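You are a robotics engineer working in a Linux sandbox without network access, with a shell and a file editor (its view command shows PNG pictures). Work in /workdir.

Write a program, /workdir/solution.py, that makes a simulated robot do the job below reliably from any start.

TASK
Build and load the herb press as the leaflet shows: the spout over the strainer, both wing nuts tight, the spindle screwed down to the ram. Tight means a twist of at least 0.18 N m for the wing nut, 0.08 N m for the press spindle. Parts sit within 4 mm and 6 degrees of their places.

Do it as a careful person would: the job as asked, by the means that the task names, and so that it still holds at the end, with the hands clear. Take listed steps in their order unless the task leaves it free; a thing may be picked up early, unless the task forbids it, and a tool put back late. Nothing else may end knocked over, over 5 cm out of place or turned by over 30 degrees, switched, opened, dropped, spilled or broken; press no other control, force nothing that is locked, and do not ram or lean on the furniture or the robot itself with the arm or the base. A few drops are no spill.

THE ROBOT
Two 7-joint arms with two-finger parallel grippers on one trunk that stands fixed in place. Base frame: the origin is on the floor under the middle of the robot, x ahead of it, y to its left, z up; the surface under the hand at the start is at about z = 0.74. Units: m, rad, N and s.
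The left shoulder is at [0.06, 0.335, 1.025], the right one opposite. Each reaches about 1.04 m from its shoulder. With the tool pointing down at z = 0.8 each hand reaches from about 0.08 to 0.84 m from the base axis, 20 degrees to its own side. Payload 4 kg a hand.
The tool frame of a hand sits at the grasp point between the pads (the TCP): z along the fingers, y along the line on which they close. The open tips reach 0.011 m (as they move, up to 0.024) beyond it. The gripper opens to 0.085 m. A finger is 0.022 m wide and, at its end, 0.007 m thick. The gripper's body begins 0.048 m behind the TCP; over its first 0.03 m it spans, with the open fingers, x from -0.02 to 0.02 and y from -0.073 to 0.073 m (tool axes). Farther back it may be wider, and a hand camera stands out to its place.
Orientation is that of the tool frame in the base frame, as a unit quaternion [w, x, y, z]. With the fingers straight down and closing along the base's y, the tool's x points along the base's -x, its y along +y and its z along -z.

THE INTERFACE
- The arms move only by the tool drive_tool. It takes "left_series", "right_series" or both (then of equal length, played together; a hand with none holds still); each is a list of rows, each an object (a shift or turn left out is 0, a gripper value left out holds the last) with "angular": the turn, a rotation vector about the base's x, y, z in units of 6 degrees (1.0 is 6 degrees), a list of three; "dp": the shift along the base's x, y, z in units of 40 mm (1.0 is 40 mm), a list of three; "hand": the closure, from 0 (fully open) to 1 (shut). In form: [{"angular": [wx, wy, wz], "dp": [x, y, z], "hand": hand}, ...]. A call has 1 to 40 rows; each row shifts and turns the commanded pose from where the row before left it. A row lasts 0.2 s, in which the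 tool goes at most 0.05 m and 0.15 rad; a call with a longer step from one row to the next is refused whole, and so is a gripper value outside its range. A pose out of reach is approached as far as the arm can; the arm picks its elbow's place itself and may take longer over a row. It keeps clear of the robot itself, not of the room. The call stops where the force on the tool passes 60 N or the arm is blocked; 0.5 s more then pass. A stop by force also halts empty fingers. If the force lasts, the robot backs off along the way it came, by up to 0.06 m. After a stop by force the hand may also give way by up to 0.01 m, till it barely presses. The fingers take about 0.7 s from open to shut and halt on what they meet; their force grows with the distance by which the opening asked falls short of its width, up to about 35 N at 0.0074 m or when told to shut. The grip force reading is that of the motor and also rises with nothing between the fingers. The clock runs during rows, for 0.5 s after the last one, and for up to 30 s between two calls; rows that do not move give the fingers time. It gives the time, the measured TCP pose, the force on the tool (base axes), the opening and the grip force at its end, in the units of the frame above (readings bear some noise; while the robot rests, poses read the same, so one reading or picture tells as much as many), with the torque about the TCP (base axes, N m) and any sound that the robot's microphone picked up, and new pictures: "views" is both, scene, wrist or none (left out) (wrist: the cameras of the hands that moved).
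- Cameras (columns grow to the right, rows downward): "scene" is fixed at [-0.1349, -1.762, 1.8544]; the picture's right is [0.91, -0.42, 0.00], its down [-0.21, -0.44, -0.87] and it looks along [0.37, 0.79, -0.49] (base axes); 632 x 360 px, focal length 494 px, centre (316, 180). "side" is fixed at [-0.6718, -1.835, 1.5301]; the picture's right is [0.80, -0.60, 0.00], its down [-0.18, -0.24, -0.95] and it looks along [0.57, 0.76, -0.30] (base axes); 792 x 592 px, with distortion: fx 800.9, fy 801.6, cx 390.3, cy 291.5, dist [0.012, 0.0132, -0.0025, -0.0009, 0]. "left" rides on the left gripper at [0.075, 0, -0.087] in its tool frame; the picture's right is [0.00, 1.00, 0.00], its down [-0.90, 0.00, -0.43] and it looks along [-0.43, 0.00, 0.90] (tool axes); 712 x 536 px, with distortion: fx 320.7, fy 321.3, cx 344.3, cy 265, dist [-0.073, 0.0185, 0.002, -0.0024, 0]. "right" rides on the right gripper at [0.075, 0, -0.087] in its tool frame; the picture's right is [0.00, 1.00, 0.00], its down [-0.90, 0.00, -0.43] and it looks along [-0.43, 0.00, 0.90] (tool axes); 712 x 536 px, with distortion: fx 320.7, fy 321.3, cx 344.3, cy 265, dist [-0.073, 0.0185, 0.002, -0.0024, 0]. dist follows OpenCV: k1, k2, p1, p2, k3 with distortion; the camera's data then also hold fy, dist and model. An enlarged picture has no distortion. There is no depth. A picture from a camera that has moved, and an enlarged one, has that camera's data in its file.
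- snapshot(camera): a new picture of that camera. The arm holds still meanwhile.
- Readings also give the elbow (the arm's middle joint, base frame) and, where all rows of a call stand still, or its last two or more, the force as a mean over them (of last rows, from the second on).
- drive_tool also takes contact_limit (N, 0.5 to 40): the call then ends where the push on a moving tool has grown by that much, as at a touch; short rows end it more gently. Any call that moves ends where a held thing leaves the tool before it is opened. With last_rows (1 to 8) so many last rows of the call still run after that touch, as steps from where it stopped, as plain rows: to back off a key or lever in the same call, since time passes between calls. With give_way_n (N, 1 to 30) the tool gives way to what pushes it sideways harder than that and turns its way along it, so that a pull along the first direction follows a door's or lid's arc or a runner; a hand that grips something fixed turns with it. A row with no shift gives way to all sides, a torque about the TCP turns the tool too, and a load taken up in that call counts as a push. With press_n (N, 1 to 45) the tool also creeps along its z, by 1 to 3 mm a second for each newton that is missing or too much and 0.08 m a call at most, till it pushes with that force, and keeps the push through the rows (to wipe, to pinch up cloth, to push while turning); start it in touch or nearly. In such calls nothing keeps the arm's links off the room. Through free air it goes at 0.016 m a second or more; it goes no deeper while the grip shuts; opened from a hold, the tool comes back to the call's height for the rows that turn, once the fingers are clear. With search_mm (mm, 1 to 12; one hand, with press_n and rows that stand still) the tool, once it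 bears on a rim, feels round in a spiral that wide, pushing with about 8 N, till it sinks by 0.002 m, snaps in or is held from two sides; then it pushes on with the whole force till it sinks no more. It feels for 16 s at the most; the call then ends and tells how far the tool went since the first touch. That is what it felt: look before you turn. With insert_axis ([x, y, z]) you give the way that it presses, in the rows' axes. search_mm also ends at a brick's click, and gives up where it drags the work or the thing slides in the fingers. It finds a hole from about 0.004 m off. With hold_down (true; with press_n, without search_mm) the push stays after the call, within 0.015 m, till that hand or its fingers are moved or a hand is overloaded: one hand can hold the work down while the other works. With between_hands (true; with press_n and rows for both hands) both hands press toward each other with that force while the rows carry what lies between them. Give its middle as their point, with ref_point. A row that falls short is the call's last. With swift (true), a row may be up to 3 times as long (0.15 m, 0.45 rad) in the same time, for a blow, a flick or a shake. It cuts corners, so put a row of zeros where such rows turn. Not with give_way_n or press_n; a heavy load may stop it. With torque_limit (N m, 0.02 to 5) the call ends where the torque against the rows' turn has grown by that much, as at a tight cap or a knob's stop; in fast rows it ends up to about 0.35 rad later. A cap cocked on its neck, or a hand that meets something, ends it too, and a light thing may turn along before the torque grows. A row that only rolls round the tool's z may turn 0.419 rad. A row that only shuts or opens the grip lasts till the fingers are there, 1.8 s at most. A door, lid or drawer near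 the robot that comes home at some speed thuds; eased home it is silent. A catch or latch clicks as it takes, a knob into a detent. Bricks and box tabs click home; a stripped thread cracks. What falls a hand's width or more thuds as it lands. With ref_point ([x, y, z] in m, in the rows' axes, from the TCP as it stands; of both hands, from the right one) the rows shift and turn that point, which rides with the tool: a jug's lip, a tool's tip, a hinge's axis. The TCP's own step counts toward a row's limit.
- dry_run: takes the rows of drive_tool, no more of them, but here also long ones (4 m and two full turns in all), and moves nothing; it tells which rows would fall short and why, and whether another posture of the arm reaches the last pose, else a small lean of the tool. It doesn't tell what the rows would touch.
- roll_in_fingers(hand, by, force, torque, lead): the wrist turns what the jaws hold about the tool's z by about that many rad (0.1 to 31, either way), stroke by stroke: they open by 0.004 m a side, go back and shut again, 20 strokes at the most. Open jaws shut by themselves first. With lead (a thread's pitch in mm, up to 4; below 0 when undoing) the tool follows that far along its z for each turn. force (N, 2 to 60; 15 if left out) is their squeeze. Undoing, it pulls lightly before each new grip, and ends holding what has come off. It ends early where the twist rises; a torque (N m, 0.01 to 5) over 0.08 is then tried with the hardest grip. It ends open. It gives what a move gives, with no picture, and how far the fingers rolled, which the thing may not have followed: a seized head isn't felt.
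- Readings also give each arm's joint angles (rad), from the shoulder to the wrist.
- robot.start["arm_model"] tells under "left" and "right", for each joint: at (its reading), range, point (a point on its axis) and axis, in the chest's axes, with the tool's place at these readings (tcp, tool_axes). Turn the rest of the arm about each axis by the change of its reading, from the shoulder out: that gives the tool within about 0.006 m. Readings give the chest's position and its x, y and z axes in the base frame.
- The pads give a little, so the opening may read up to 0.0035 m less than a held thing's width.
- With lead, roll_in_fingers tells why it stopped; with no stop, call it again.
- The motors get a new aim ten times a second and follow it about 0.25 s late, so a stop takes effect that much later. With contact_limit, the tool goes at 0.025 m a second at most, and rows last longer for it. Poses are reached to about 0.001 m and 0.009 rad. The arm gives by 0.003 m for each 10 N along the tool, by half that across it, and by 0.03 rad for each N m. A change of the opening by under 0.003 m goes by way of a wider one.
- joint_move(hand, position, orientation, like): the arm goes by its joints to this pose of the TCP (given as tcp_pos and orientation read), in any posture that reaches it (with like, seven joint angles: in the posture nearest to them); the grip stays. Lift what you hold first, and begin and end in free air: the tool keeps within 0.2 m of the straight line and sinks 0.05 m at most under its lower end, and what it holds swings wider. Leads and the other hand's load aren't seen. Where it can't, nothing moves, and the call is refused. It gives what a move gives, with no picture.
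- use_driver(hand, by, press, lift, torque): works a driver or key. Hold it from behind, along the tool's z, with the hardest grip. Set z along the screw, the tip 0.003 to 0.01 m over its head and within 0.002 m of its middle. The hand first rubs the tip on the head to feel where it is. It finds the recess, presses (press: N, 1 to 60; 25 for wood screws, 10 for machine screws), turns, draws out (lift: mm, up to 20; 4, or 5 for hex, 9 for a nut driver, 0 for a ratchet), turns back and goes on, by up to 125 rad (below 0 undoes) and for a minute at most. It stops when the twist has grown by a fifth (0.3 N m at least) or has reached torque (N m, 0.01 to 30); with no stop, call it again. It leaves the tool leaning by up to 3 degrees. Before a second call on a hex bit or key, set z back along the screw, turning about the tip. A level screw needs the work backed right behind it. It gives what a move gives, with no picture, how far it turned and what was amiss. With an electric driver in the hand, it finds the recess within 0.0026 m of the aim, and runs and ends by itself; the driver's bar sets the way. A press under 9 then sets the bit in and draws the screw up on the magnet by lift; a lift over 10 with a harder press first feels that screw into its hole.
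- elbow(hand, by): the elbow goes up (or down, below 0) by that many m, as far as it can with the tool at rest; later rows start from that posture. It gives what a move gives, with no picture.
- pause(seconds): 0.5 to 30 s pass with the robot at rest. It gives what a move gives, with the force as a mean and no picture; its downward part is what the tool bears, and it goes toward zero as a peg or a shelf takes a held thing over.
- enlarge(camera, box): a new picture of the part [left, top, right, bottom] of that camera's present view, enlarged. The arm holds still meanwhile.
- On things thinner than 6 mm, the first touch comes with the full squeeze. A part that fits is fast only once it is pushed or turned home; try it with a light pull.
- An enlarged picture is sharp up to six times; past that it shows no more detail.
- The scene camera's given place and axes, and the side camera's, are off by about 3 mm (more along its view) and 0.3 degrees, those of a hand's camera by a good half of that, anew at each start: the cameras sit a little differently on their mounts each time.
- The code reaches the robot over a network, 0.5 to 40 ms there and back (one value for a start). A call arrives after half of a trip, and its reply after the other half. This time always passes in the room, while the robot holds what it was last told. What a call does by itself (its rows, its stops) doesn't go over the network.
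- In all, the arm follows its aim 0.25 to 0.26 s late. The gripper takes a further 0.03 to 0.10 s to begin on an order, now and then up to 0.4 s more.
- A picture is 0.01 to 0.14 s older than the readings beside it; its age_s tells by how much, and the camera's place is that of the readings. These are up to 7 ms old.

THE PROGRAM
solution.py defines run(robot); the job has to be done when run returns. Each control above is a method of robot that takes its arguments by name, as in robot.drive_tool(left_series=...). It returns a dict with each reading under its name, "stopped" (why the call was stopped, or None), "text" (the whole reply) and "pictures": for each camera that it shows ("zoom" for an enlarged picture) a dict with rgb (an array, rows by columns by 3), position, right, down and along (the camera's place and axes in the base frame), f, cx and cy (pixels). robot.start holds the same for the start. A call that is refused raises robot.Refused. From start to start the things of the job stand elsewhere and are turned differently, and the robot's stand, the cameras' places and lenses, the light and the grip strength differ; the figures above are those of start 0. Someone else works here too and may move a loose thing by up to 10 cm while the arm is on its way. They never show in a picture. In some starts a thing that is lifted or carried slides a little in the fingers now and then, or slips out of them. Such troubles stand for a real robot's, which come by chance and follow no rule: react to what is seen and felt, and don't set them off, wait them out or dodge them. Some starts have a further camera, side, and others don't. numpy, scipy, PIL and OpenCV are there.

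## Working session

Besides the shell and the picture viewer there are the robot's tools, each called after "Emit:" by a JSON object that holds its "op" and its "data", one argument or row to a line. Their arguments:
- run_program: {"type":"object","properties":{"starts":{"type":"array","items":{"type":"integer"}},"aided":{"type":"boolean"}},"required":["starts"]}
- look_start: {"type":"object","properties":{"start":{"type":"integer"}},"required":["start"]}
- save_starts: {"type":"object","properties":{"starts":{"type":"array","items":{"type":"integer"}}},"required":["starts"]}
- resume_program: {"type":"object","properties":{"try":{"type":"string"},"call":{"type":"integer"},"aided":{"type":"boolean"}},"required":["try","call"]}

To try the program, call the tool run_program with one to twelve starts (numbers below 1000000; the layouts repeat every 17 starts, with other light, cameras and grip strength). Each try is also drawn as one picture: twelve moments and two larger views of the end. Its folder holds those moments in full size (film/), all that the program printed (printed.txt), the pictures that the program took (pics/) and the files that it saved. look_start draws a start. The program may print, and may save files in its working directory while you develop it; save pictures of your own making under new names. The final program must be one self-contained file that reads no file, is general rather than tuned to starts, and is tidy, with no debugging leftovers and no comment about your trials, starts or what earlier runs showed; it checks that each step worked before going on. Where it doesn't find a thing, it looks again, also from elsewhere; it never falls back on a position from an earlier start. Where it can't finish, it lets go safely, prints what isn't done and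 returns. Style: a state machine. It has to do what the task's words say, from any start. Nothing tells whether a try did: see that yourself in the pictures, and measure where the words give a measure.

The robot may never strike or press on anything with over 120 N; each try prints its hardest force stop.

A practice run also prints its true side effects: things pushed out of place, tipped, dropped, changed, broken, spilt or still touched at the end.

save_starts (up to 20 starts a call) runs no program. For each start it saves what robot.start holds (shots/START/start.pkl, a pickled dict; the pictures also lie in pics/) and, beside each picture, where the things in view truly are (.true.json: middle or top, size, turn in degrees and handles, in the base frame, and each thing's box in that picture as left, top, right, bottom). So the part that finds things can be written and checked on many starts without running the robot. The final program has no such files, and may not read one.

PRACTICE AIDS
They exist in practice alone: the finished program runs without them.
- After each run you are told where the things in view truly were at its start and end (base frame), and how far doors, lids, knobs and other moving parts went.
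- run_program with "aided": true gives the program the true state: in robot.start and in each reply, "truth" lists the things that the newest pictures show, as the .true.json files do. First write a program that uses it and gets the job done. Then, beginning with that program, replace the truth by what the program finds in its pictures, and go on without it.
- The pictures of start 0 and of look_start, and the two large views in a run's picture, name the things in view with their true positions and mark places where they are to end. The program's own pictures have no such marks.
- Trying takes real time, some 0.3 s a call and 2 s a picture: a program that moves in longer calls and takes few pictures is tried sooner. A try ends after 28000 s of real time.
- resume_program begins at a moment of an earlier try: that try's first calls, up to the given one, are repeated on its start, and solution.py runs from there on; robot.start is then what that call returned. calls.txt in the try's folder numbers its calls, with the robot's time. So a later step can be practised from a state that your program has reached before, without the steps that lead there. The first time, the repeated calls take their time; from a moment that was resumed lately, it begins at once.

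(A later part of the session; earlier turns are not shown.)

```bash
cd /workdir; cat src/30_parts.py src/40_view.py
```

```text
RING, PEDESTAL, POSTS = (0, -55), (0, 28.1), ((-80, 28.1), (80, 28.1))


def frame_shape():
    s = Shape(3).box(-110, 110, -90, 90, 0, 11.5).tube(28, 24, 11, 16.3, *RING).tube(28, 25.5, 16, 18, *RING)
    s.tube(36, 0, 11, 61, *PEDESTAL).tube(34, 0, 60, 63, *PEDESTAL)
    x, y = 109.7, 89.7
    for z in (0.7, 11):
        s.line((-x, -y, z), (x, -y, z), (x, y, z), (-x, y, z), (-x, -y, z))
    s.circle(28, 18.1, *RING).circle(24, 16.4, *RING).circle(36, 61.6, *PEDESTAL).side(36, 14, 59, *PEDESTAL)
    for x, y in POSTS:
        s.tube(13, 0, 11, 17, x, y).tube(8.9, 0, 17, 152.5, x, y).tube(4.7, 0, 152, 185.5, x, y)
        s.circle(13.05, 17.7, x, y).circle(8.95, 152.6, x, y).circle(4.25, 185.7, x, y)
        s.side(8.95, 20, 150, x, y).side(4.9, 157, 184, x, y)
        s.ring("steel", 11, 17, x, y)
    return s.ring("green", 28, 63, *PEDESTAL).border("green", 102, 82, 12).border("not green", 119, 99, 12)


def tray_shape(colour):
    s = Shape(6).box(-120, 120, -150, 150, 0, 5)
    for sign in (1, -1):
        s.box(*sorted((sign * 116, sign * 120)), -150, 150, 0, 12)
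        s.box(-120, 120, *sorted((sign * 146, sign * 150)), 0, 12)
    for x, y in ((120, 150), (116, 146)):
        s.line((-x, -y, 12), (x, -y, 12), (x, y, 12), (-x, y, 12), (-x, -y, 12))
    return s.border(colour, 107, 137, 5).border("not " + colour, 129, 159, 5)


def fitted_tray_shape():
    s = tray_shape("cream").tube(13, 0, 5, 40, 15, 95).circle(13, 40, 15, 95).circle(8, 40, 15, 95)
    for y in (-45, 45):
        s.box(60, 104, y - 4, y + 4, 5, 17)
        s.line((60, y - 4, 17), (104, y - 4, 17)).line((60, y + 4, 17), (104, y + 4, 17))
    for x in (-70, 5):
        s.tube(4, 0, 5, 13, x, -55).tube(4, 0, 5, 13, x, -110)
    return s


def leaflet_shape():
    s = Shape(6)
    for step in range(1, 16):
        s.box(-210, 210, step * 12, 190, 0, step * 16.7)
    s.line((-210, 130, 183), (-210, 0, 2), (210, 0, 2), (210, 130, 183))
    s.stripe("paper", (-200, 4, 6), (200, 4, 6)).stripe("wood", (-200, -9, 0), (200, -9, 0))
    for sign in (1, -1):
        s.stripe("paper", (sign * 203, 5, 9), (sign * 203, 50, 72))
        s.stripe("not paper", (sign * 220, 5, 0), (sign * 220, 30, 0))
    return s


def cup_shape():
    s = Shape().coated("white").tube(23, 20.8, 0, 30).tube(23, 0, 0, 3)
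    s.circle(23, 30).circle(20.8, 30).circle(21.6, 0).circle(22.95, 1.8).side(23, 3, 29)
    return s.ring("white", 21.9, 30).ring("grey", 12, 30).ring("not white", 30, 30)


def strainer_shape():
    s = Shape().coated("brass").tube(25, 22.5, 7.5, 18).tube(19, 0, 0, 2.4).tube(20, 17, 2, 7.5)
    s.circle(25, 18).circle(22.5, 18).circle(25, 7.8).circle(15.5, 2.4).side(25, 8, 17)
    return s.ring("brass", 23.7, 18).ring("brass", 22.3, 13).ring("grey", 5, 3).ring("not brass", 32, 18)


def pan_shape():
    s = Shape(3).coated("steel").tube(52, 49.2, 8, 24).tube(50.5, 0, 6.5, 9).tube(41, 37.5, 0, 6.5).tube(3.7, 0, 9, 18)
    s.circle(52, 23.9, start=-80, end=260).circle(49.2, 23.9, start=-82, end=262).side(52, 9, 23)
    s.circle(39, 0.3).circle(37, 2.4).circle(50.25, 6.5).circle(52, 8.5, start=-80, end=260)
    s.box(-8.3, 8.3, -78, -50, 6, 9).stripe("grey", (0, -57, 16), (0, -77, 16))
    for sign in (1, -1):
        inner, outer = sign * 5.65, sign * 8.35
        s.box(*sorted((inner, outer)), -78, -50, 9, 23.6).stripe("grey", (sign * 7, -55, 24), (sign * 7, -77, 24))
        s.line((outer, -53, 23.6), (outer, -78, 23.6)).line((inner, -50, 23.6), (inner, -78, 23.6))
        s.line((outer, -53, 6), (outer, -78, 6))
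    return s.ring("steel", 40, 12).ring("not steel", 60, 24)


def disc_shape():
    s = Shape().coated("black").tube(25.2, 4.5, 0, 11.2)
    s.circle(25.25, 11.3).circle(25.2, 0.7).circle(4.5, 10.3).side(25.2, 1, 10)
    return s.ring("black", 21.5, 11.3).ring("black", 12, 11.3).ring("not black", 32, 11.3)


def bag_shape():
    s = Shape().coated("yellow").tube(23.3, 0, 5, 20).tube(20, 0, 0, 25)
    s.circle(24.4, 12.5).shoulder(23.8, 24.9, 7)
    return s.ring("yellow", 18, 25).ring("yellow", 7, 25).ring("not yellow", 31, 20)


def basket_shape():
    s = Shape().coated("brown").tube(29, 26.5, 0, 54.5)
    s.circle(28.8, 54.5).circle(26.5, 54.5).circle(28.5, 0).side(29.2, 2, 54)
    return s.ring("brown", 27.6, 54.5).ring("brown", 27.6, 30).ring("not brown", 36, 54.5)


def ram_shape():
    s = Shape().coated("steel").tube(25.5, 0, 0, 7).tube(11.8, 0, 7, 41.5)
    s.circle(25.4, 7.2).circle(11.6, 41.3).circle(25.5, 1.2).side(12, 10, 40).side(25.5, 1, 7)
    return s.ring("steel", 22, 7.5).ring("grey", 6, 42).ring("not steel", 32, 7.5)


def beam_shape():
    s = Shape().coated("green").box(-70, -14, -10.7, 10.7, 0, 15.7).box(14, 70, -10.7, 10.7, 0, 15.7)
    s.tube(18.8, 7.5, 0, 15.7).tube(13, 7.5, 15, 19.8).circle(12.9, 19.8).circle(7.5, 17.8).ring("brass", 11, 20)
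    for sign in (1, -1):
        s.tube(14.4, 5.7, 0, 15.7, sign * 80).circle(5.7, 15.7, sign * 80).side(14.4, 1, 15, sign * 80)
        for z in (0.3, 15.5):
            s.circle(14.4, z, sign * 80, start=90 - sign * 90 - 125, end=90 - sign * 90 + 125)
            s.circle(18.8, z, start=sign * 90 - 50, end=sign * 90 + 50)
            s.line((-69, sign * 10.8, z), (-17, sign * 10.8, z)).line((17, sign * 10.8, z), (69, sign * 10.8, z))
        s.stripe("green", (sign * 20, 0, 16), (sign * 72, 0, 16)).ring("green", 10, 16, sign * 80)
        s.stripe("not green", (-90, sign * 28, 16), (90, sign * 28, 16))
    return s


def collar_shape():
    s = Shape(1.5).coated("brass").tube(11.4, 5.5, 0, 8.8)
    s.circle(11.38, 8.8).circle(11.5, 0.2).circle(6.55, 9.1).circle(5.58, 8).circle(5.55, 1).side(11.48, 1, 8)
    return s.ring("brass", 8.5, 8.5).ring("not brass", 17, 8.5)


def nut_shape():
    s = Shape(1.5).coated("steel").tube(9.5, 5.2, 0, 10).ring("steel", 7.3, 10)
    s.circle(9.5, 9.7).circle(5.45, 9.7).circle(9.5, 0.2).circle(5.45, 0.3).side(9.5, 1, 9)
    wing = ((9.5, 1), (20, 5.2), (23.4, 14.3), (20.3, 20.3), (14.5, 19), (9.3, 11))
    for sign in (1, -1):
        for x0, x1, z0, z1 in ((9, 15, 3, 12), (14.5, 20.3, 5.2, 19.8), (20, 23, 12, 16)):
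            s.box(*sorted((sign * x0, sign * x1)), -1.9, 1.9, z0, z1)
        for y in (-1.95, 1.95):
            s.line(*((sign * x, y, z) for x, z in wing))
        s.stripe("grey", (sign * 10, 0, 11), (sign * 22, 0, 17))
        s.stripe("not steel", (-16, sign * 15, 10), (16, sign * 15, 10))
        s.stripe("not steel", (sign * 30, -8, 10), (sign * 30, 8, 10))
    return s


def spindle_shape():
    s = Shape(1.5).coated("black", 63).tube(6.6, 0, 0, 63).tube(24.8, 0, 63, 75).tube(20, 0, 75, 77)
    s.wave(25.25, 75.1, 0.6, 12).wave(25.25, 63.1, 0.6, 12).circle(6.5, 0.8).side(6.85, 2, 58)
    return s.ring("black", 21, 77).ring("black", 10, 78).ring("not black", 33, 77)


@dataclass(eq=False)
class Kind:
    """A kind of thing.

    least: the poorest match that still counts as seeing it. fold: how often it repeats in a turn about its axis
    (0: it is round). heights: how far above the table it may rest, in mm. slack: how far it may be off that, in mm
    and degrees. reversible: whether it is the same upside down.
    """
    name: str
    shape: Shape
    least: float
    fold: int = 0
    heights: tuple = (2.5,)
    slack: tuple = (3, 2)
    count: int = 1
    reversible: bool = False


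FRAME = Kind("press frame", frame_shape(), 0.17, 1, (0,), (0, 0))
TEAL_TRAY = Kind("teal tray", tray_shape("teal"), 0.25, 2, (0,), (0, 0))
CREAM_TRAY = Kind("cream tray", fitted_tray_shape(), 0.25, 1, (0,), (0, 0))
LEAFLET = Kind("leaflet", leaflet_shape(), 0.25, 1, (0,), (0, 0))
CUP = Kind("oil cup", cup_shape(), 0.33)
STRAINER = Kind("strainer", strainer_shape(), 0.25, slack=(3, 5))
PAN = Kind("drip pan", pan_shape(), 0.3, 1)
DISC = Kind("drain disc", disc_shape(), 0.3, reversible=True)
BAG = Kind("herb bag", bag_shape(), 0.2, slack=(3, 0), reversible=True)
BASKET = Kind("stave basket", basket_shape(), 0.17, reversible=True)
RAM = Kind("ram", ram_shape(), 0.22)
BEAM = Kind("beam", beam_shape(), 0.28, 2, (2.5, 13), (5, 8))
COLLAR = Kind("collar", collar_shape(), 0.25, count=2, reversible=True)
NUT = Kind("wing nut", nut_shape(), 0.17, 2, slack=(3, 8), count=2)
SPINDLE = Kind("spindle", spindle_shape(), 0.28, 12)
SUPPORTS = (FRAME, TEAL_TRAY, CREAM_TRAY)
FIXTURES = SUPPORTS + (LEAFLET,)
PARTS = (CUP, STRAINER, PAN, DISC, BAG, BASKET, RAM, BEAM, COLLAR, NUT, SPINDLE)

# Mean and spread of log(red / green), log(blue / green) and log(green), counted from the table's wood.
COLOURS = {
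    "wood": ((0, 0, -0.1), (0.03, 0.035, 0.4)),
    "cream": ((-0.09, 0.12, 0.15), (0.025, 0.03, 0.35)),
    "teal": ((-0.68, 0.26, -0.35), (0.12, 0.04, 0.35)),
    "green": ((-0.47, 0.05, -0.5), (0.08, 0.04, 0.3)),
    "black": ((-0.13, 0.25, -0.95), (0.04, 0.05, 0.22)),
    "steel": ((-0.11, 0.215, -0.2), (0.035, 0.035, 0.25)),
    "grey": ((-0.11, 0.215, -0.3), (0.045, 0.04, 0.5)),
    "white": ((-0.12, 0.21, 0.2), (0.04, 0.035, 0.28)),
    "paper": ((-0.11, 0.2, 0.25), (0.035, 0.05, 0.35)),
    "brass": ((0.08, -0.46, -0.45), (0.06, 0.13, 0.3)),
    "yellow": ((0.04, -0.36, -0.08), (0.03, 0.05, 0.22)),
    "brown": ((0.12, -0.11, -0.5), (0.045, 0.07, 0.35)),
}


# ---------------------------------------------------------------- pictures

def hue_and_level(tones):
    return np.stack([tones[..., 0] - tones[..., 1], tones[..., 2] - tones[..., 1], tones[..., 1]], -1)


def wood_tone(views):
    """The table's colour as one camera renders it."""
    grid = np.stack(np.meshgrid(np.arange(0.4, 0.8, 0.01), np.arange(-0.5, 0.5, 0.01), [TABLE]), -1).reshape(-1, 3)
    pixels = [(view, view.project(grid)) for view in views]
    tones = hue_and_level(np.vstack([v.lookup(v.tone(1), px)[v.inside(px)] for v, px in pixels]))
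    middle = np.array([0.17, -0.3, 5])
    for radius in (0.15, 0.1, 0.06, 0.04, 0.04):
        off = np.linalg.norm(tones[:, :2] - middle[:2], axis=1)
        middle = np.median(tones[off <= max(radius, np.percentile(off, 5))], axis=0)
    return middle


class View:
    """An enlarged picture from a hand's camera."""

    def __init__(self, picture, arm):
        self.arm, self.gap = arm, round(arm.gap, 4)
        self.rgb = picture["rgb"]
        self.f, self.centre = picture["f"], np.array([picture["cx"], picture["cy"]])
        axes = np.array([picture["right"], picture["down"], picture["along"]]).T
        self.nominal = Pose(picture["position"], Rotation.from_matrix(axes).as_matrix())

    @property
    def tool(self):
        return self.nominal @ self.arm.mount.inverse()

    @property
    def camera(self):
        return self.corrected(self.arm.mount_error)

    @lru_cache(64)
    def corrected(self, error):
        return self.nominal @ error

    def project(self, points):
        local = self.camera.local(points)
        return self.f * local[..., :2] / np.maximum(local[..., 2:], 1e-3) + self.centre - 0.5

    def inside(self, pixels):
        return ((pixels > 2) & (pixels < np.array(self.rgb.shape[1::-1]) - 3)).all(-1)

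    def scale(self, point):
        """Pixels per metre at this point."""
        return self.f / max(self.camera.local(point)[2], 0.02)

    def sees(self, points, shape, pose, others):
        """Which points of a shape are in the picture and not behind itself, the hand or other things."""
        shown = self.inside(self.project(points))
        eye = self.camera.p
        solids = [(shape, pose, -0.5 * MM), (gripper_shape(self.gap), self.tool, 1 * MM)]
        for other, place in others:
            way, off = eye - pose(shape.middle), place(other.middle) - pose(shape.middle)
            if np.linalg.norm(off - way * np.clip(off @ way / (way @ way), 0, 1)) < shape.radius + other.radius:
                solids.append((other, place, 0.8 * MM))
        for solid, place, grow in solids:
            shown[shown] = ~solid.blocks(place.local(points[shown]), place.local(eye), grow)
        return shown

    def edges(self, shape, pose, others, most=700):
        """The visible edge points of a shape, and the direction across each in which it is measured."""
        points, tangents = (thin(a, most) for a in shape.outline(pose.local(self.camera.p)))
        points, tangents = pose(points), tangents @ pose.R.T
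        across = np.cross(unit(points - self.camera.p), tangents)
        keep = (np.linalg.norm(across, axis=1) > 0.3) & self.sees(points, shape, pose, others)
        return points[keep], unit(across[keep])

    @staticmethod
    def lookup(image, pixels):
        pixels = pixels.astype(np.float32)
        rows = pixels.reshape(-1, pixels.shape[-2], 2)
        parts = [cv2.remap(image, rows[i:i + 30000], None, cv2.INTER_LINEAR, borderMode=cv2.BORDER_REPLICATE)
                 for i in range(0, len(rows), 30000)]
        return np.concatenate(parts).reshape(pixels.shape[:-1] + image.shape[2:])

    @staticmethod
    def blur_step(sigma):
        return 2 ** (round(2 * math.log2(max(sigma, 0.7))) / 2)

    @lru_cache(48)
    def tone(self, sigma):
        """The logarithm of the picture, blurred."""
        return cv2.GaussianBlur(np.log(self.rgb.astype(np.float32) + 12), (0, 0), sigma)

    @lru_cache(24)
    def grain(self, sigma):
        """The way that edges run at each pixel, as the cosine and sine of twice their angle; weak ones count less."""
        fine = self.blur_step(sigma / 2)
        gx, gy = (cv2.Sobel(self.tone(fine), cv2.CV_32F, dx, 1 - dx) * (2.5 * fine / 8) for dx in (1, 0))
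        xx, yy, xy = (cv2.transform(g, np.ones((1, 3))) for g in (gx * gx, gy * gy, gx * gy))
        energy = xx + yy + 0.15 ** 2
        return cv2.GaussianBlur(cv2.merge([(xx - yy) / energy, 2 * xy / energy]), (0, 0), sigma)

    def likeness(self, colour, tones):
        """How much these tones look like the colour, from 0 to 1."""
        if colour.startswith("not "):
            return 1 - self.likeness(colour[4:], tones)
        mean, spread = COLOURS[colour]
        off = (hue_and_level(tones) - (self.arm.wood + mean).astype(np.float32)) / np.float32(spread)
        return 1 / (1 + (np.einsum("...i,...i", off, off) / 4.5) ** 2)

    @lru_cache(32)
    def colour_image(self, colour):
        return self.likeness(colour, self.tone(1))

    @cached_property
    def unblocked(self):
        """The pixels that the hand's own fingers leave free."""
        mask = np.ones(self.rgb.shape[:2], np.float32)
        for box in gripper_shape(self.gap).boxes:
            corners = self.tool(np.stack(np.meshgrid(*box.T), -1).reshape(-1, 3))
            if self.camera.local(corners)[:, 2].min() > 0.02:
                hull = cv2.convexHull(self.project(corners).astype(np.int32))
                cv2.fillConvexPoly(mask, hull, 0)
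        return mask

    def onto_plane(self, image, corner, cell, size):
        """An image of this view laid out on a level grid."""
        camera = self.camera
        lens = np.array([[self.f, 0, self.centre[0] - 0.5], [0, self.f, self.centre[1] - 0.5], [0, 0, 1]])
        mapping = lens @ camera.R.T @ np.array([EY * cell, EX * cell, corner - camera.p]).T
        return cv2.warpPerspective(image, mapping, size[::-1], flags=cv2.INTER_LINEAR | cv2.WARP_INVERSE_MAP)

    def find_edges(self, points, across, reach):
        """The offset of the best edge within reach of each point, and that edge's contrast."""
        scale = self.scale(points.mean(0))
        sigma = self.blur_step(reach * scale / 8)
        reach = max(reach, 2.5 / scale)
        offsets = np.linspace(-1.2, 1.2, 33) * reach
        step = offsets[1] - offsets[0]
        profile = self.lookup(self.tone(sigma), self.project(points[:, None] + offsets[:, None] * across[:, None]))
        slope = np.linalg.norm(profile[:, 2:] - profile[:, :-2], axis=2) / (2 * step * scale) * 2.5 * sigma
        middle = slope[:, 1:-1]
        peaks = (middle >= slope[:, :-2]) & (middle > slope[:, 2:])
        merit = np.where(peaks, middle * np.exp(-(offsets[2:-2] / reach) ** 2), 0)
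        rows, best = np.arange(len(points)), merit.argmax(1)
        a, b, c = (slope[rows, best + i] for i in range(3))
        shift = np.clip(0.5 * (c - a) / np.maximum(2 * b - a - c, 1e-6), -0.5, 0.5)
        return offsets[2:-2][best] + shift * step, np.where(merit[rows, best] > 0, b, 0)

    def equations(self, points, across, reach):
        """Points, directions, offsets and weights that tie edge points to this picture."""
        if len(points) < 8:
            return points[:0], across[:0], np.zeros(0), np.zeros(0)
        offsets, contrast = self.find_edges(points, across, reach)
        noise = math.hypot(0.25 * MM, 0.7 / self.scale(points.mean(0)))
        spread = max(0.35 * reach, 0.7 * noise)
        weights = contrast ** 2 / (contrast ** 2 + 0.12 ** 2) / (1 + (offsets / spread) ** 2) ** 2
        return points, across, offsets, weights / (noise ** 2 * math.sqrt(len(points)))

    def finger_edges(self):
        outline = finger_outline(self.gap)
        points = self.tool(outline.edge_points)
        across = unit(np.cross(points - self.camera.p, outline.edge_tangents @ self.tool.R.T))
        shown = self.inside(self.project(points))
        return points[shown], across[shown]


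def freedom(shifts, turns, axes=np.eye(3)):
    """How far a pose may be off, in mm along and degrees about three axes, as a matrix of shifts and turns."""
    return np.diag(np.r_[np.multiply(shifts, MM), np.multiply(turns, DEG)] + 1e-5) @ np.kron(np.eye(2), axes.T)


def refine(shape, pose, views, others, spread, reaches=(2, 1.3, 0.8, 0.6, 0.5, 0.5), prior=None):
    """Fit a shape's pose to the edges in the views; it may be off the prior by the spread, which is a freedom."""
    prior = prior or pose
    stiffness = np.linalg.inv(spread.T @ spread)
    for reach in reaches:
        drift = np.r_[prior.p - pose.p, rotvec(prior.R @ pose.R.T)]
        normal, pull = stiffness.copy(), stiffness @ drift
        for view in views:
            points, across, offsets, weights = view.equations(*view.edges(shape, pose, others), reach * MM)
            rows = np.c_[across, np.cross(points - pose.p, across)]
            normal += rows.T @ (rows * weights[:, None])
            pull += rows.T @ (offsets * weights)
        step = np.linalg.solve(normal, pull)
        pose = pose.turned(step[3:]).shifted(step[:3])
    return pose


def calibrate(arm, shape, pose, views, others):
    """Find how an arm's camera sits on its mount, from its fingers and one thing; gives that thing's pose."""
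    spread = np.array([0.1, 0.1, 0.5 * MM, 0.05 * DEG, 0.05 * DEG, 1] + [1.5 * MM] * 3 + [0.2 * DEG] * 3)
    prior = pose
    for reach in (16, 16, 12, 12, 8, 8, 6, 4, 3, 2, 1.5, 1, 0.8, 0.6, 0.6):
        error = arm.mount_error
        drift = np.r_[prior.p - pose.p, rotvec(prior.R @ pose.R.T), -error.p, -rotvec(error.R)]
        normal, pull = np.diag(spread ** -2), drift * spread ** -2
        for view in views:
            camera = view.camera
            for edges, moves in ((view.edges(shape, pose, others), 1), (view.finger_edges(), 0)):
                points, across, offsets, weights = view.equations(*edges, reach * MM)
                rows = np.c_[moves * across, moves * np.cross(points - pose.p, across),
                             -across @ camera.R, -np.cross(points - camera.p, across) @ camera.R]
                normal += rows.T @ (rows * weights[:, None])
                pull += rows.T @ (offsets * weights)
        step = np.linalg.solve(normal, pull)
        pose = pose.turned(step[3:6]).shifted(step[:3])
        arm.mount_error = error @ Pose(step[6:9], rot(step[9:]))
    return pose
```

```bash
cd /workdir; cat src/45_search.py
```

```text
# ---------------------------------------------------------------- finding things

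WHOLE_TABLE = ((0.2, -0.72), (1.05, 0.72))


def matches(shape, pose, steps, views, others, blur):
    """How well edges and colours agree with the views after each step (shift and turn), and how much is in sight."""
    pivot = pose(shape.middle)
    turns = Rotation.from_rotvec(steps[:, 3:]).as_matrix().transpose(0, 2, 1)

    def moved(points):
        return (points - pivot) @ turns + (pivot + steps[:, None, :3])

    edges, sight, patches = np.zeros(len(steps)), 1e-6, shape.patches_at(pose)
    sums, counts = dict.fromkeys(patches, 0.05), dict.fromkeys(patches, 0.1)
    for view in views:
        points, across = (thin(a, 110) for a in view.edges(shape, pose, others, 330))
        if len(points) < 8:
            continue
        weight = min(1, len(points) / min(60, len(shape.edge_points) / 2))
        pixels = view.project(moved(points))
        u, v = np.moveaxis(unit(view.project(moved(points + MM * across)) - pixels), -1, 0)
        grain = view.lookup(view.grain(view.blur_step(blur * view.scale(pivot))), pixels)
        edges += weight * (grain[..., 0] * (u * u - v * v) + grain[..., 1] * 2 * u * v).mean(1)
        sight += weight
        image = view.tone(view.blur_step(0.5 * MM * view.scale(pivot)))
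        for colour, patch in patches.items():
            shown = view.sees(patch + 2 * MM * EZ, shape, pose, others)
            if shown.any():
                tones = view.lookup(image, view.project(moved(thin(patch[shown], 36))))
                sums[colour] = sums[colour] + shown.mean() * view.likeness(colour, tones).mean(1)
                counts[colour] += shown.mean()
    colours = math.prod(sums[c] / counts[c] for c in sums) ** (1 / len(sums))
    return edges / sight, colours + 0 * edges, sight


def quality(shape, pose, views, others):
    """How surely the views show the shape at this pose, from 0 to 1, and how many views' worth of it is in sight."""
    edges, colours, sight = matches(shape, pose, np.zeros((1, 6)), views, others, 0.5 * MM)
    return max(edges[0], 0) * colours[0], sight


def agreement(shape, pose, views, others):
    """How well the shape's edges alone agree with the views."""
    return matches(shape, pose, np.zeros((1, 6)), views, others, 0.3 * MM)[0][0]


def evidence(shape, pose, views, others):
    """How much of what the views show the shape accounts for: the more edges agree, the more."""
    return sum((agreement(shape, pose, [view], others) - 0.15) * len(view.edges(shape, pose, others, 9999)[0])
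               for view in views)


def seek(shape, pose, views, others, spread, rounds=4):
    """The best match near a pose, by rounds of trials that draw together round the better ones."""
    random = np.random.default_rng(0)
    lever = np.array([1, 1, 1] + [shape.radius / 2] * 3)
    mixing, count = spread, 60 * max(1, int((np.linalg.norm(spread * lever, axis=1) > 0.5 * MM).sum()))
    for _ in range(rounds):
        steps = random.standard_normal((count, 6)) @ mixing
        steps[0] = 0
        blur = np.clip(0.4 * np.linalg.norm(mixing * lever, axis=0).max(), 0.5 * MM, 2.5 * MM)
        edges, colours, _ = matches(shape, pose, steps, views, others, blur)
        best = steps[np.argsort(-(edges + 0.5 * colours))[:count // 10]]
        step = best[:len(best) // 3].mean(0)
        values, vectors = np.linalg.eigh((best - step).T @ (best - step) / len(best) + 0.01 * spread.T @ spread)
        mixing = np.sqrt(np.maximum(values, 0))[:, None] * vectors.T
        pose = pose.turned(step[3:], pose(shape.middle)).shifted(step[:3])
    return pose


def plan_of(views, colour, corner, cell, size):
    """How much each cell of a level grid has the colour, over the views that show it."""
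    seen = np.array([view.onto_plane(view.unblocked, corner, cell, size) for view in views])
    like = np.array([view.onto_plane(view.colour_image(colour), corner, cell, size) for view in views])
    return ((like * seen).sum(0) + 0.03) / (seen.sum(0) + 0.1)


def table_outline(views):
    """The corners of the part of the table that the views show."""
    cell, corner = 5 * MM, np.array([0.15, -0.85, TABLE])
    wood = (plan_of(views, "wood", corner, cell, (200, 340)) > 0.55).astype(np.uint8)
    cells = np.argwhere(cv2.morphologyEx(wood, cv2.MORPH_OPEN, np.ones((4, 4))))
    return cv2.convexHull((corner[:2] + cells * cell).astype(np.float32))[:, 0]


def within(outline, points):
    """How far points lie inside a convex outline."""
    inward = unit(np.roll(outline, -1, 0) - outline) @ np.array([[0, 1], [-1, 0]])
    return (points[..., :2] @ inward.T - (outline * inward).sum(1)).min(-1)


def colour_hints(shape, stances, views, region, allowed):
    """Poses, among the stances shifted about the region, at which the views show the shape's colours."""
    cell = 2 * MM if shape.radius < 0.12 else 4 * MM
    margin = math.ceil((shape.radius + 0.1 * (shape.radius > 0.2) + 0.02) / cell)
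    inner = tuple(int(n) for n in np.subtract(region[1], region[0]) / cell)
    corner, size = np.array(region[0]) - margin * cell, tuple(n + 2 * margin for n in inner)

    @lru_cache(None)
    def plan(colour, level):
        return plan_of(views, colour, np.r_[corner, level * 2 * cell], cell, size)

    best, which = np.zeros(inner, np.float32), np.zeros(inner, int)
    for index, stance in enumerate(stances):
        score = 1
        for colour, patch in shape.patches.items():
            points, total = stance(thin(patch, 32)), 0
            for x, y, z in points:
                i, j = margin + round(x / cell), margin + round(y / cell)
                layer = plan(colour.removeprefix("not "), round(z / (2 * cell)))
                total = total + layer[i:i + inner[0], j:j + inner[1]]
            share = total / len(points)
            score = score * ((1 - share) ** 3 if colour.startswith("not ") else share + 0.2 * (colour == "grey"))
        which[score > best] = index
        best = np.maximum(best, score)
    floor = 0.05 * best.max()
    for _ in range(300):
        i, j = np.unravel_index(best.argmax(), inner)
        if best[i, j] <= floor:
            return
        pose = stances[which[i, j]].shifted([region[0][0] + i * cell, region[0][1] + j * cell, 0])
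        if allowed(pose):
            floor = max(floor, 0.2 * best[i, j])
            yield pose
        cv2.circle(best, (int(j), int(i)), int(0.9 * shape.radius / cell), 0, -1)


def overlap(shape, pose, others):
    """The share of a shape that lies inside the frame or a tray, or that shares its spot with some other thing."""
    points, shares = pose(shape.skin(shape.radius / 6)), [0]
    for other, place in others:
        if np.linalg.norm(place(other.middle) - pose(shape.middle)) < shape.radius + other.radius:
            bears = any(other is kind.shape for kind in SUPPORTS)
            shares.append((other.distance(place.local(points), 1 if bears else 0) <= 0).mean())
    return max(shares)


def play(kind, pose, shift, twist):
    """The freedom of a thing that rests at about this pose."""
    rise, lean = kind.slack
    if tilt_of(pose) > 12 * DEG:
        rise, lean = 3, 6
    return freedom((shift, shift, rise), (0, 0, 0)) + freedom((0, 0, 0), (lean, lean, twist * bool(kind.fold)), pose.R)


def settle(kind, hint, views, others, shift, twist):
    """The best match for a thing that rests near the hinted pose, as (quality, pose)."""
    shape, spread = kind.shape, play(kind, hint, shift, twist)
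    near = [view for view in views if view.inside(view.project(hint(shape.skin(0.02)))).mean() > 0.3]
    pose = refine(shape, seek(shape, hint, near, others, spread), near, others, spread, (1.5, 1, 0.8, 0.8))
    merit, sight = quality(shape, pose, near, others)
    return merit * min(1, sight), pose


def ground(points, others):
    """The height of the table, tray or frame plate under the points."""
    level = np.full(points.shape[:-1], TABLE)
    for shape, pose in others:
        if any(shape is kind.shape for kind in SUPPORTS):
            corner = shape.boxes[0][1]
            level[(abs(pose.local(points)[..., :2]) < corner[:2]).all(-1)] = TABLE + corner[2]
    return level


def fit_resting(kind, pose, views, others):
    """Fit a thing to the views. It lies flat on the ground, unless something props it up."""
    shape, twist = kind.shape, 5 * bool(kind.fold)
    free = refine(shape, pose, views, others, play(kind, pose, 3, twist))
    drop, ray = ground(free.p, others) - free.p[2], free(shape.middle) - views[-1].camera.p
    if abs(drop) > 8 * MM or tilt_of(free) > 10 * DEG:
        return free
    laid = refine(shape, upright(free).shifted(ray * drop / ray[2]), views, others, freedom((3, 3, 0), (0, 0, twist)))
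    propped = clearance(laid(shape.skin(3 * MM)) + 1 * MM * EZ, others, 1) < -0.3 * MM
    poorer = agreement(shape, laid, views[-1:], others) < 0.75 * agreement(shape, free, views[-1:], others)
    note("   resting", (free.p - laid.p) / MM, angle_between(free.axis, EZ) / DEG, "propped" * int(propped), "poorer" * int(poorer), agreement(shape, laid, views[-1:], others), agreement(shape, free, views[-1:], others))  # dev
    return free if (propped or poorer) and drop < 1.5 * MM else laid


def best_fit(shape, starts, view, others, spread):
    """The best of the fits from several starts, as (agreement, pose). Each start comes with a handicap."""
    def trial(start, handicap):
        pose = refine(shape, start, [view], others, spread, (2, 1.3, 0.8, 0.5))
        return agreement(shape, pose, [view], others) - handicap - 15 * np.linalg.norm(pose.p - start.p), pose

    return max((trial(*entry) for entry in starts), key=lambda entry: entry[0])


def fit_held(kind, expected, view, others):
    """Fit a thing that is between the fingers. It may have slid in them, and swung about the line between them."""
    tool, lean, twist = view.tool, bool(kind.slack[1]), bool(kind.fold)
    level = flat(tool.p, tool.yaw).R
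    moves = [(0, slide, tip) for slide in (0, 2, 4, 7) for tip in ((0, -5, 5, -11, 11) if lean else (0,))]
    moves += [(aside, slide, 0) for aside in (-3, 3, -6, 6) for slide in (0, 3)]
    starts = [(expected.turned(level[:, 1] * tip * DEG, tool(12 * MM * EZ)).shifted(level @ [aside, 0, -slide] * MM),
               0.02 * abs(aside) + 0.003 * slide + 0.005 * abs(tip)) for aside, slide, tip in moves]
    return best_fit(kind.shape, starts, view, others, freedom((0.6, 0.5, 1.2), (0.5 * lean, 1.2 * lean, 2 * twist), level))


def fit_seated(kind, seat, view, others, turns=(0,)):
    """Fit a thing that should be on its seat, turned by about one of these angles."""
    lean, twist = 1.5 * bool(kind.slack[1]), 4 * bool(kind.fold)
    shifts = [EX * 0] + [flat((0, 0, 0), heading * DEG)(EX * 2.2 * MM) for heading in range(0, 360, 60)]
    starts = [(seat.turned(EZ * turn * DEG).shifted(shift), 0) for shift in shifts for turn in turns]
    return best_fit(kind.shape, starts, view, others, freedom((1.2, 1.2, 1), (lean, lean, twist)))


def search(kind, views, others, table, region=WHOLE_TABLE, wanted=1):
    """The likeliest places where things of this kind stand upright or nearly so, as (quality, pose)."""
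    shape = kind.shape
    turn = 2 * math.pi / kind.fold if kind.fold else 0
    count = max(1, round(turn / np.clip(0.012 / shape.radius, 4 * DEG, 15 * DEG)))
    stances = [flat(EZ * (TABLE + z * MM), turn * i / count) for z in kind.heights for i in range(count)]

    def free(pose, rivals, rise, share):
        return kind in FIXTURES or overlap(shape, pose.shifted(rise * EZ), rivals) < share

    hints = colour_hints(shape, stances, views, region,
                         lambda pose: within(table, pose.p) > -0.01 and free(pose, others, 6 * MM, 0.6))
    found, kept = [], []
    for tried, hint in enumerate(islice(hints, 2 if kind in FIXTURES else 10 * wanted), 1):
        for pose in (hint, hint.turned(EZ * math.pi))[:1 + (kind in (FRAME, CREAM_TRAY))]:
            found.append(settle(kind, pose, views, others, 6 if kind in FIXTURES else 3, 0.6 * turn / count / DEG))
        kept = []
        for merit, pose in sorted(found, key=lambda entry: -entry[0]):
            if merit > kind.least and free(pose, others + [(shape, place) for _, place in kept], 3 * MM, 0.3):
                kept.append((merit, pose))
        if sum(merit > 1.5 * kind.least for merit, _ in kept) >= wanted and (tried > wanted or kind in FIXTURES):
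            break
    return kept[:wanted]


def relief(others, spread):
    """A function that gives, for points, the height of the highest thing within the spread of them."""
    cell, size = 5 * MM, 400

    def cells(points):
        return tuple(np.clip(np.rint(points[:, :2] / cell + [100, 200]).astype(int), 0, size - 1).T)

    heights = np.full((size, size), TABLE, np.float32)
    for shape, pose in others:
        points = pose(shape.skin(max(cell, shape.radius / 20)))
        np.maximum.at(heights, cells(points), points[:, 2])
    heights = cv2.dilate(heights, cv2.getStructuringElement(cv2.MORPH_ELLIPSE, (2 * round(spread / cell) + 1,) * 2))
    return lambda points: heights[cells(points)]


def colour_spots(kind, views, others, table, near):
    """Points on the ground or on top of things over which the views show a blob of this kind's colour.

    The plainest blobs, and those closest to one of the near points, come first.
    """
    shape, cell, (low, high) = kind.shape, 4 * MM, WHOLE_TABLE
    grid = np.stack(np.meshgrid(*map(np.arange, low, high, (cell, cell)), [0], indexing="ij"), -1)[:, :, 0]
    size, images, found, kept = np.linalg.norm(shape.coat.std(0)), [], [], []
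    for view in views:
        like, sigma = view.colour_image(shape.colour), size * view.f / (view.camera.p[2] - TABLE)
        blobs = cv2.GaussianBlur(like, (0, 0), 0.45 * sigma) - cv2.GaussianBlur(like, (0, 0), 1.1 * sigma)
        images.append(cv2.merge([np.sqrt(np.maximum(blobs, 0)) * view.unblocked, view.unblocked]))
    floors = ground(grid, others)
    tops = relief(others, 10 * MM)(grid.reshape(-1, 3)).reshape(floors.shape)
    for level in np.arange(TABLE, TABLE + 0.2, 2 * cell):
        corner = np.r_[low, level + min(0.6 * size, 0.02)]
        total = sum(view.onto_plane(image, corner, cell, floors.shape) for view, image in zip(views, images))
        blobs = (total[..., 0] / np.maximum(total[..., 1], 1.7)) ** 2
        peaks = (blobs == cv2.dilate(blobs, np.ones((5, 5)))) & (blobs > 0.015)
        for base, handicap in ((floors, 1), (tops, 0.6)):
            for i, j in np.argwhere(peaks & (abs(base - level) <= cell)):
                far = min((np.linalg.norm((grid[i, j] - point)[:2]) for point in near), default=0)
                like_frame = shape.colour == "green" and base[i, j] > TABLE + 8 * MM
                merit = handicap * blobs[i, j] / (1 + (far / 0.15) ** 2) / (1 + 4 * like_frame)
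                found.append((merit, np.r_[grid[i, j, :2], base[i, j]]))
    for _, spot in sorted(found, key=lambda entry: -entry[0]):
        on_other = any(np.linalg.norm((spot - pose.p)[:2]) < 0.5 * s.radius and spot[2] < pose(s.middle)[2]
                       if s.colour else s is LEAFLET.shape and pose.local(spot)[1] > -0.005 for s, pose in others)
        known = any(np.linalg.norm(spot - other) < size + 0.01 for other in kept)
        if not on_other and not known and within(table, spot) > 0:
            kept.append(spot)
            yield spot


@lru_cache(None)
def stances(kind):
    """The poses in which a thing may lie on the origin, and the angle between their headings."""
    shape, poses = kind.shape, []
    headings = max(6, round(shape.radius / (5 * MM)))
    for tilt in np.arange(0, 91 if kind.reversible else 181, 18) * DEG:
        sides = 2 * math.ceil(6 / kind.fold * math.sin(tilt) - 0.6) if kind.fold else 0
        for side, heading in product(range(sides or 1), range(headings if sides or kind.fold or tilt % math.pi else 1)):
            turn = Rotation.from_euler("zyz", [side and 2 * math.pi * side / sides / kind.fold, tilt, 2 * math.pi * heading / headings])
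            poses.append(shape.resting(turn.as_matrix()))
    lowest = min(pose(shape.middle)[2] for pose in poses)
    return [pose for pose in poses if pose(shape.middle)[2] < lowest + 24 * MM], 360 / headings


def repose(shape, pose, others):
    """How surely a shape at this pose lies on something and takes up no other thing's room, from 0 to 1."""
    for other, place in others:
        apart = np.linalg.norm(place(other.middle) - pose(shape.middle))
        if apart < shape.radius + other.radius and other.colour and (
                apart < 0.4 * min(shape.radius, other.radius) or
                shape.distance(pose.local(place(other.skin(3 * MM)))).min() < -3 * MM):
            return 0
    return 1 / (1 + (clearance(pose(shape.skin(3 * MM)), others, 1) / (4.5 * MM)) ** 4)


def search_fallen(kind, spot, views, others):
    """The best match for a thing that lies any way up at this spot, as (quality, pose)."""
    shape, (poses, step) = kind.shape, stances(kind)
    shift, lean = 2 + 0.12 * shape.radius / MM, min(8, 5 * MM / shape.radius / DEG)
    spread = freedom((shift, shift, 1.5), (lean, lean, 0.35 * step))

    def promise(pose):
        edges, colours, _ = matches(shape, pose, np.zeros((1, 6)), views, others, 1.2 * MM)
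        return edges[0] + 0.5 * colours[0]

    def weight(fit):
        return evidence(shape, fit[1], views, others) * repose(shape, fit[1], others)

    starts = [pose.shifted(spot - pose(shape.coat.mean(0)) * [1, 1, 0]) for pose in poses]
    trials = sorted((seek(shape, pose, views, others, spread, 2) for pose in starts), key=promise)[-10:]
    fits = [settle(kind, seek(shape, pose, views, others, spread / 2), views, others, 1.5, 3) for pose in trials]
    if kind.fold:
        best = max(fits, key=weight)[1]
        turned = [best @ flat((0, 0, 0), turn * DEG) for turn in range(0, 360 // kind.fold, 4)]
        fits.append(settle(kind, max(turned, key=promise), views, others, 1.5, 3))
    note("   fallen", *["%.2f/%.0f@%.0f" % (f[0], weight(f), tilt_of(f[1]) / DEG) for f in fits])  # dev
    merit, pose = max(fits, key=weight)
    return merit * repose(shape, pose, others), pose
```

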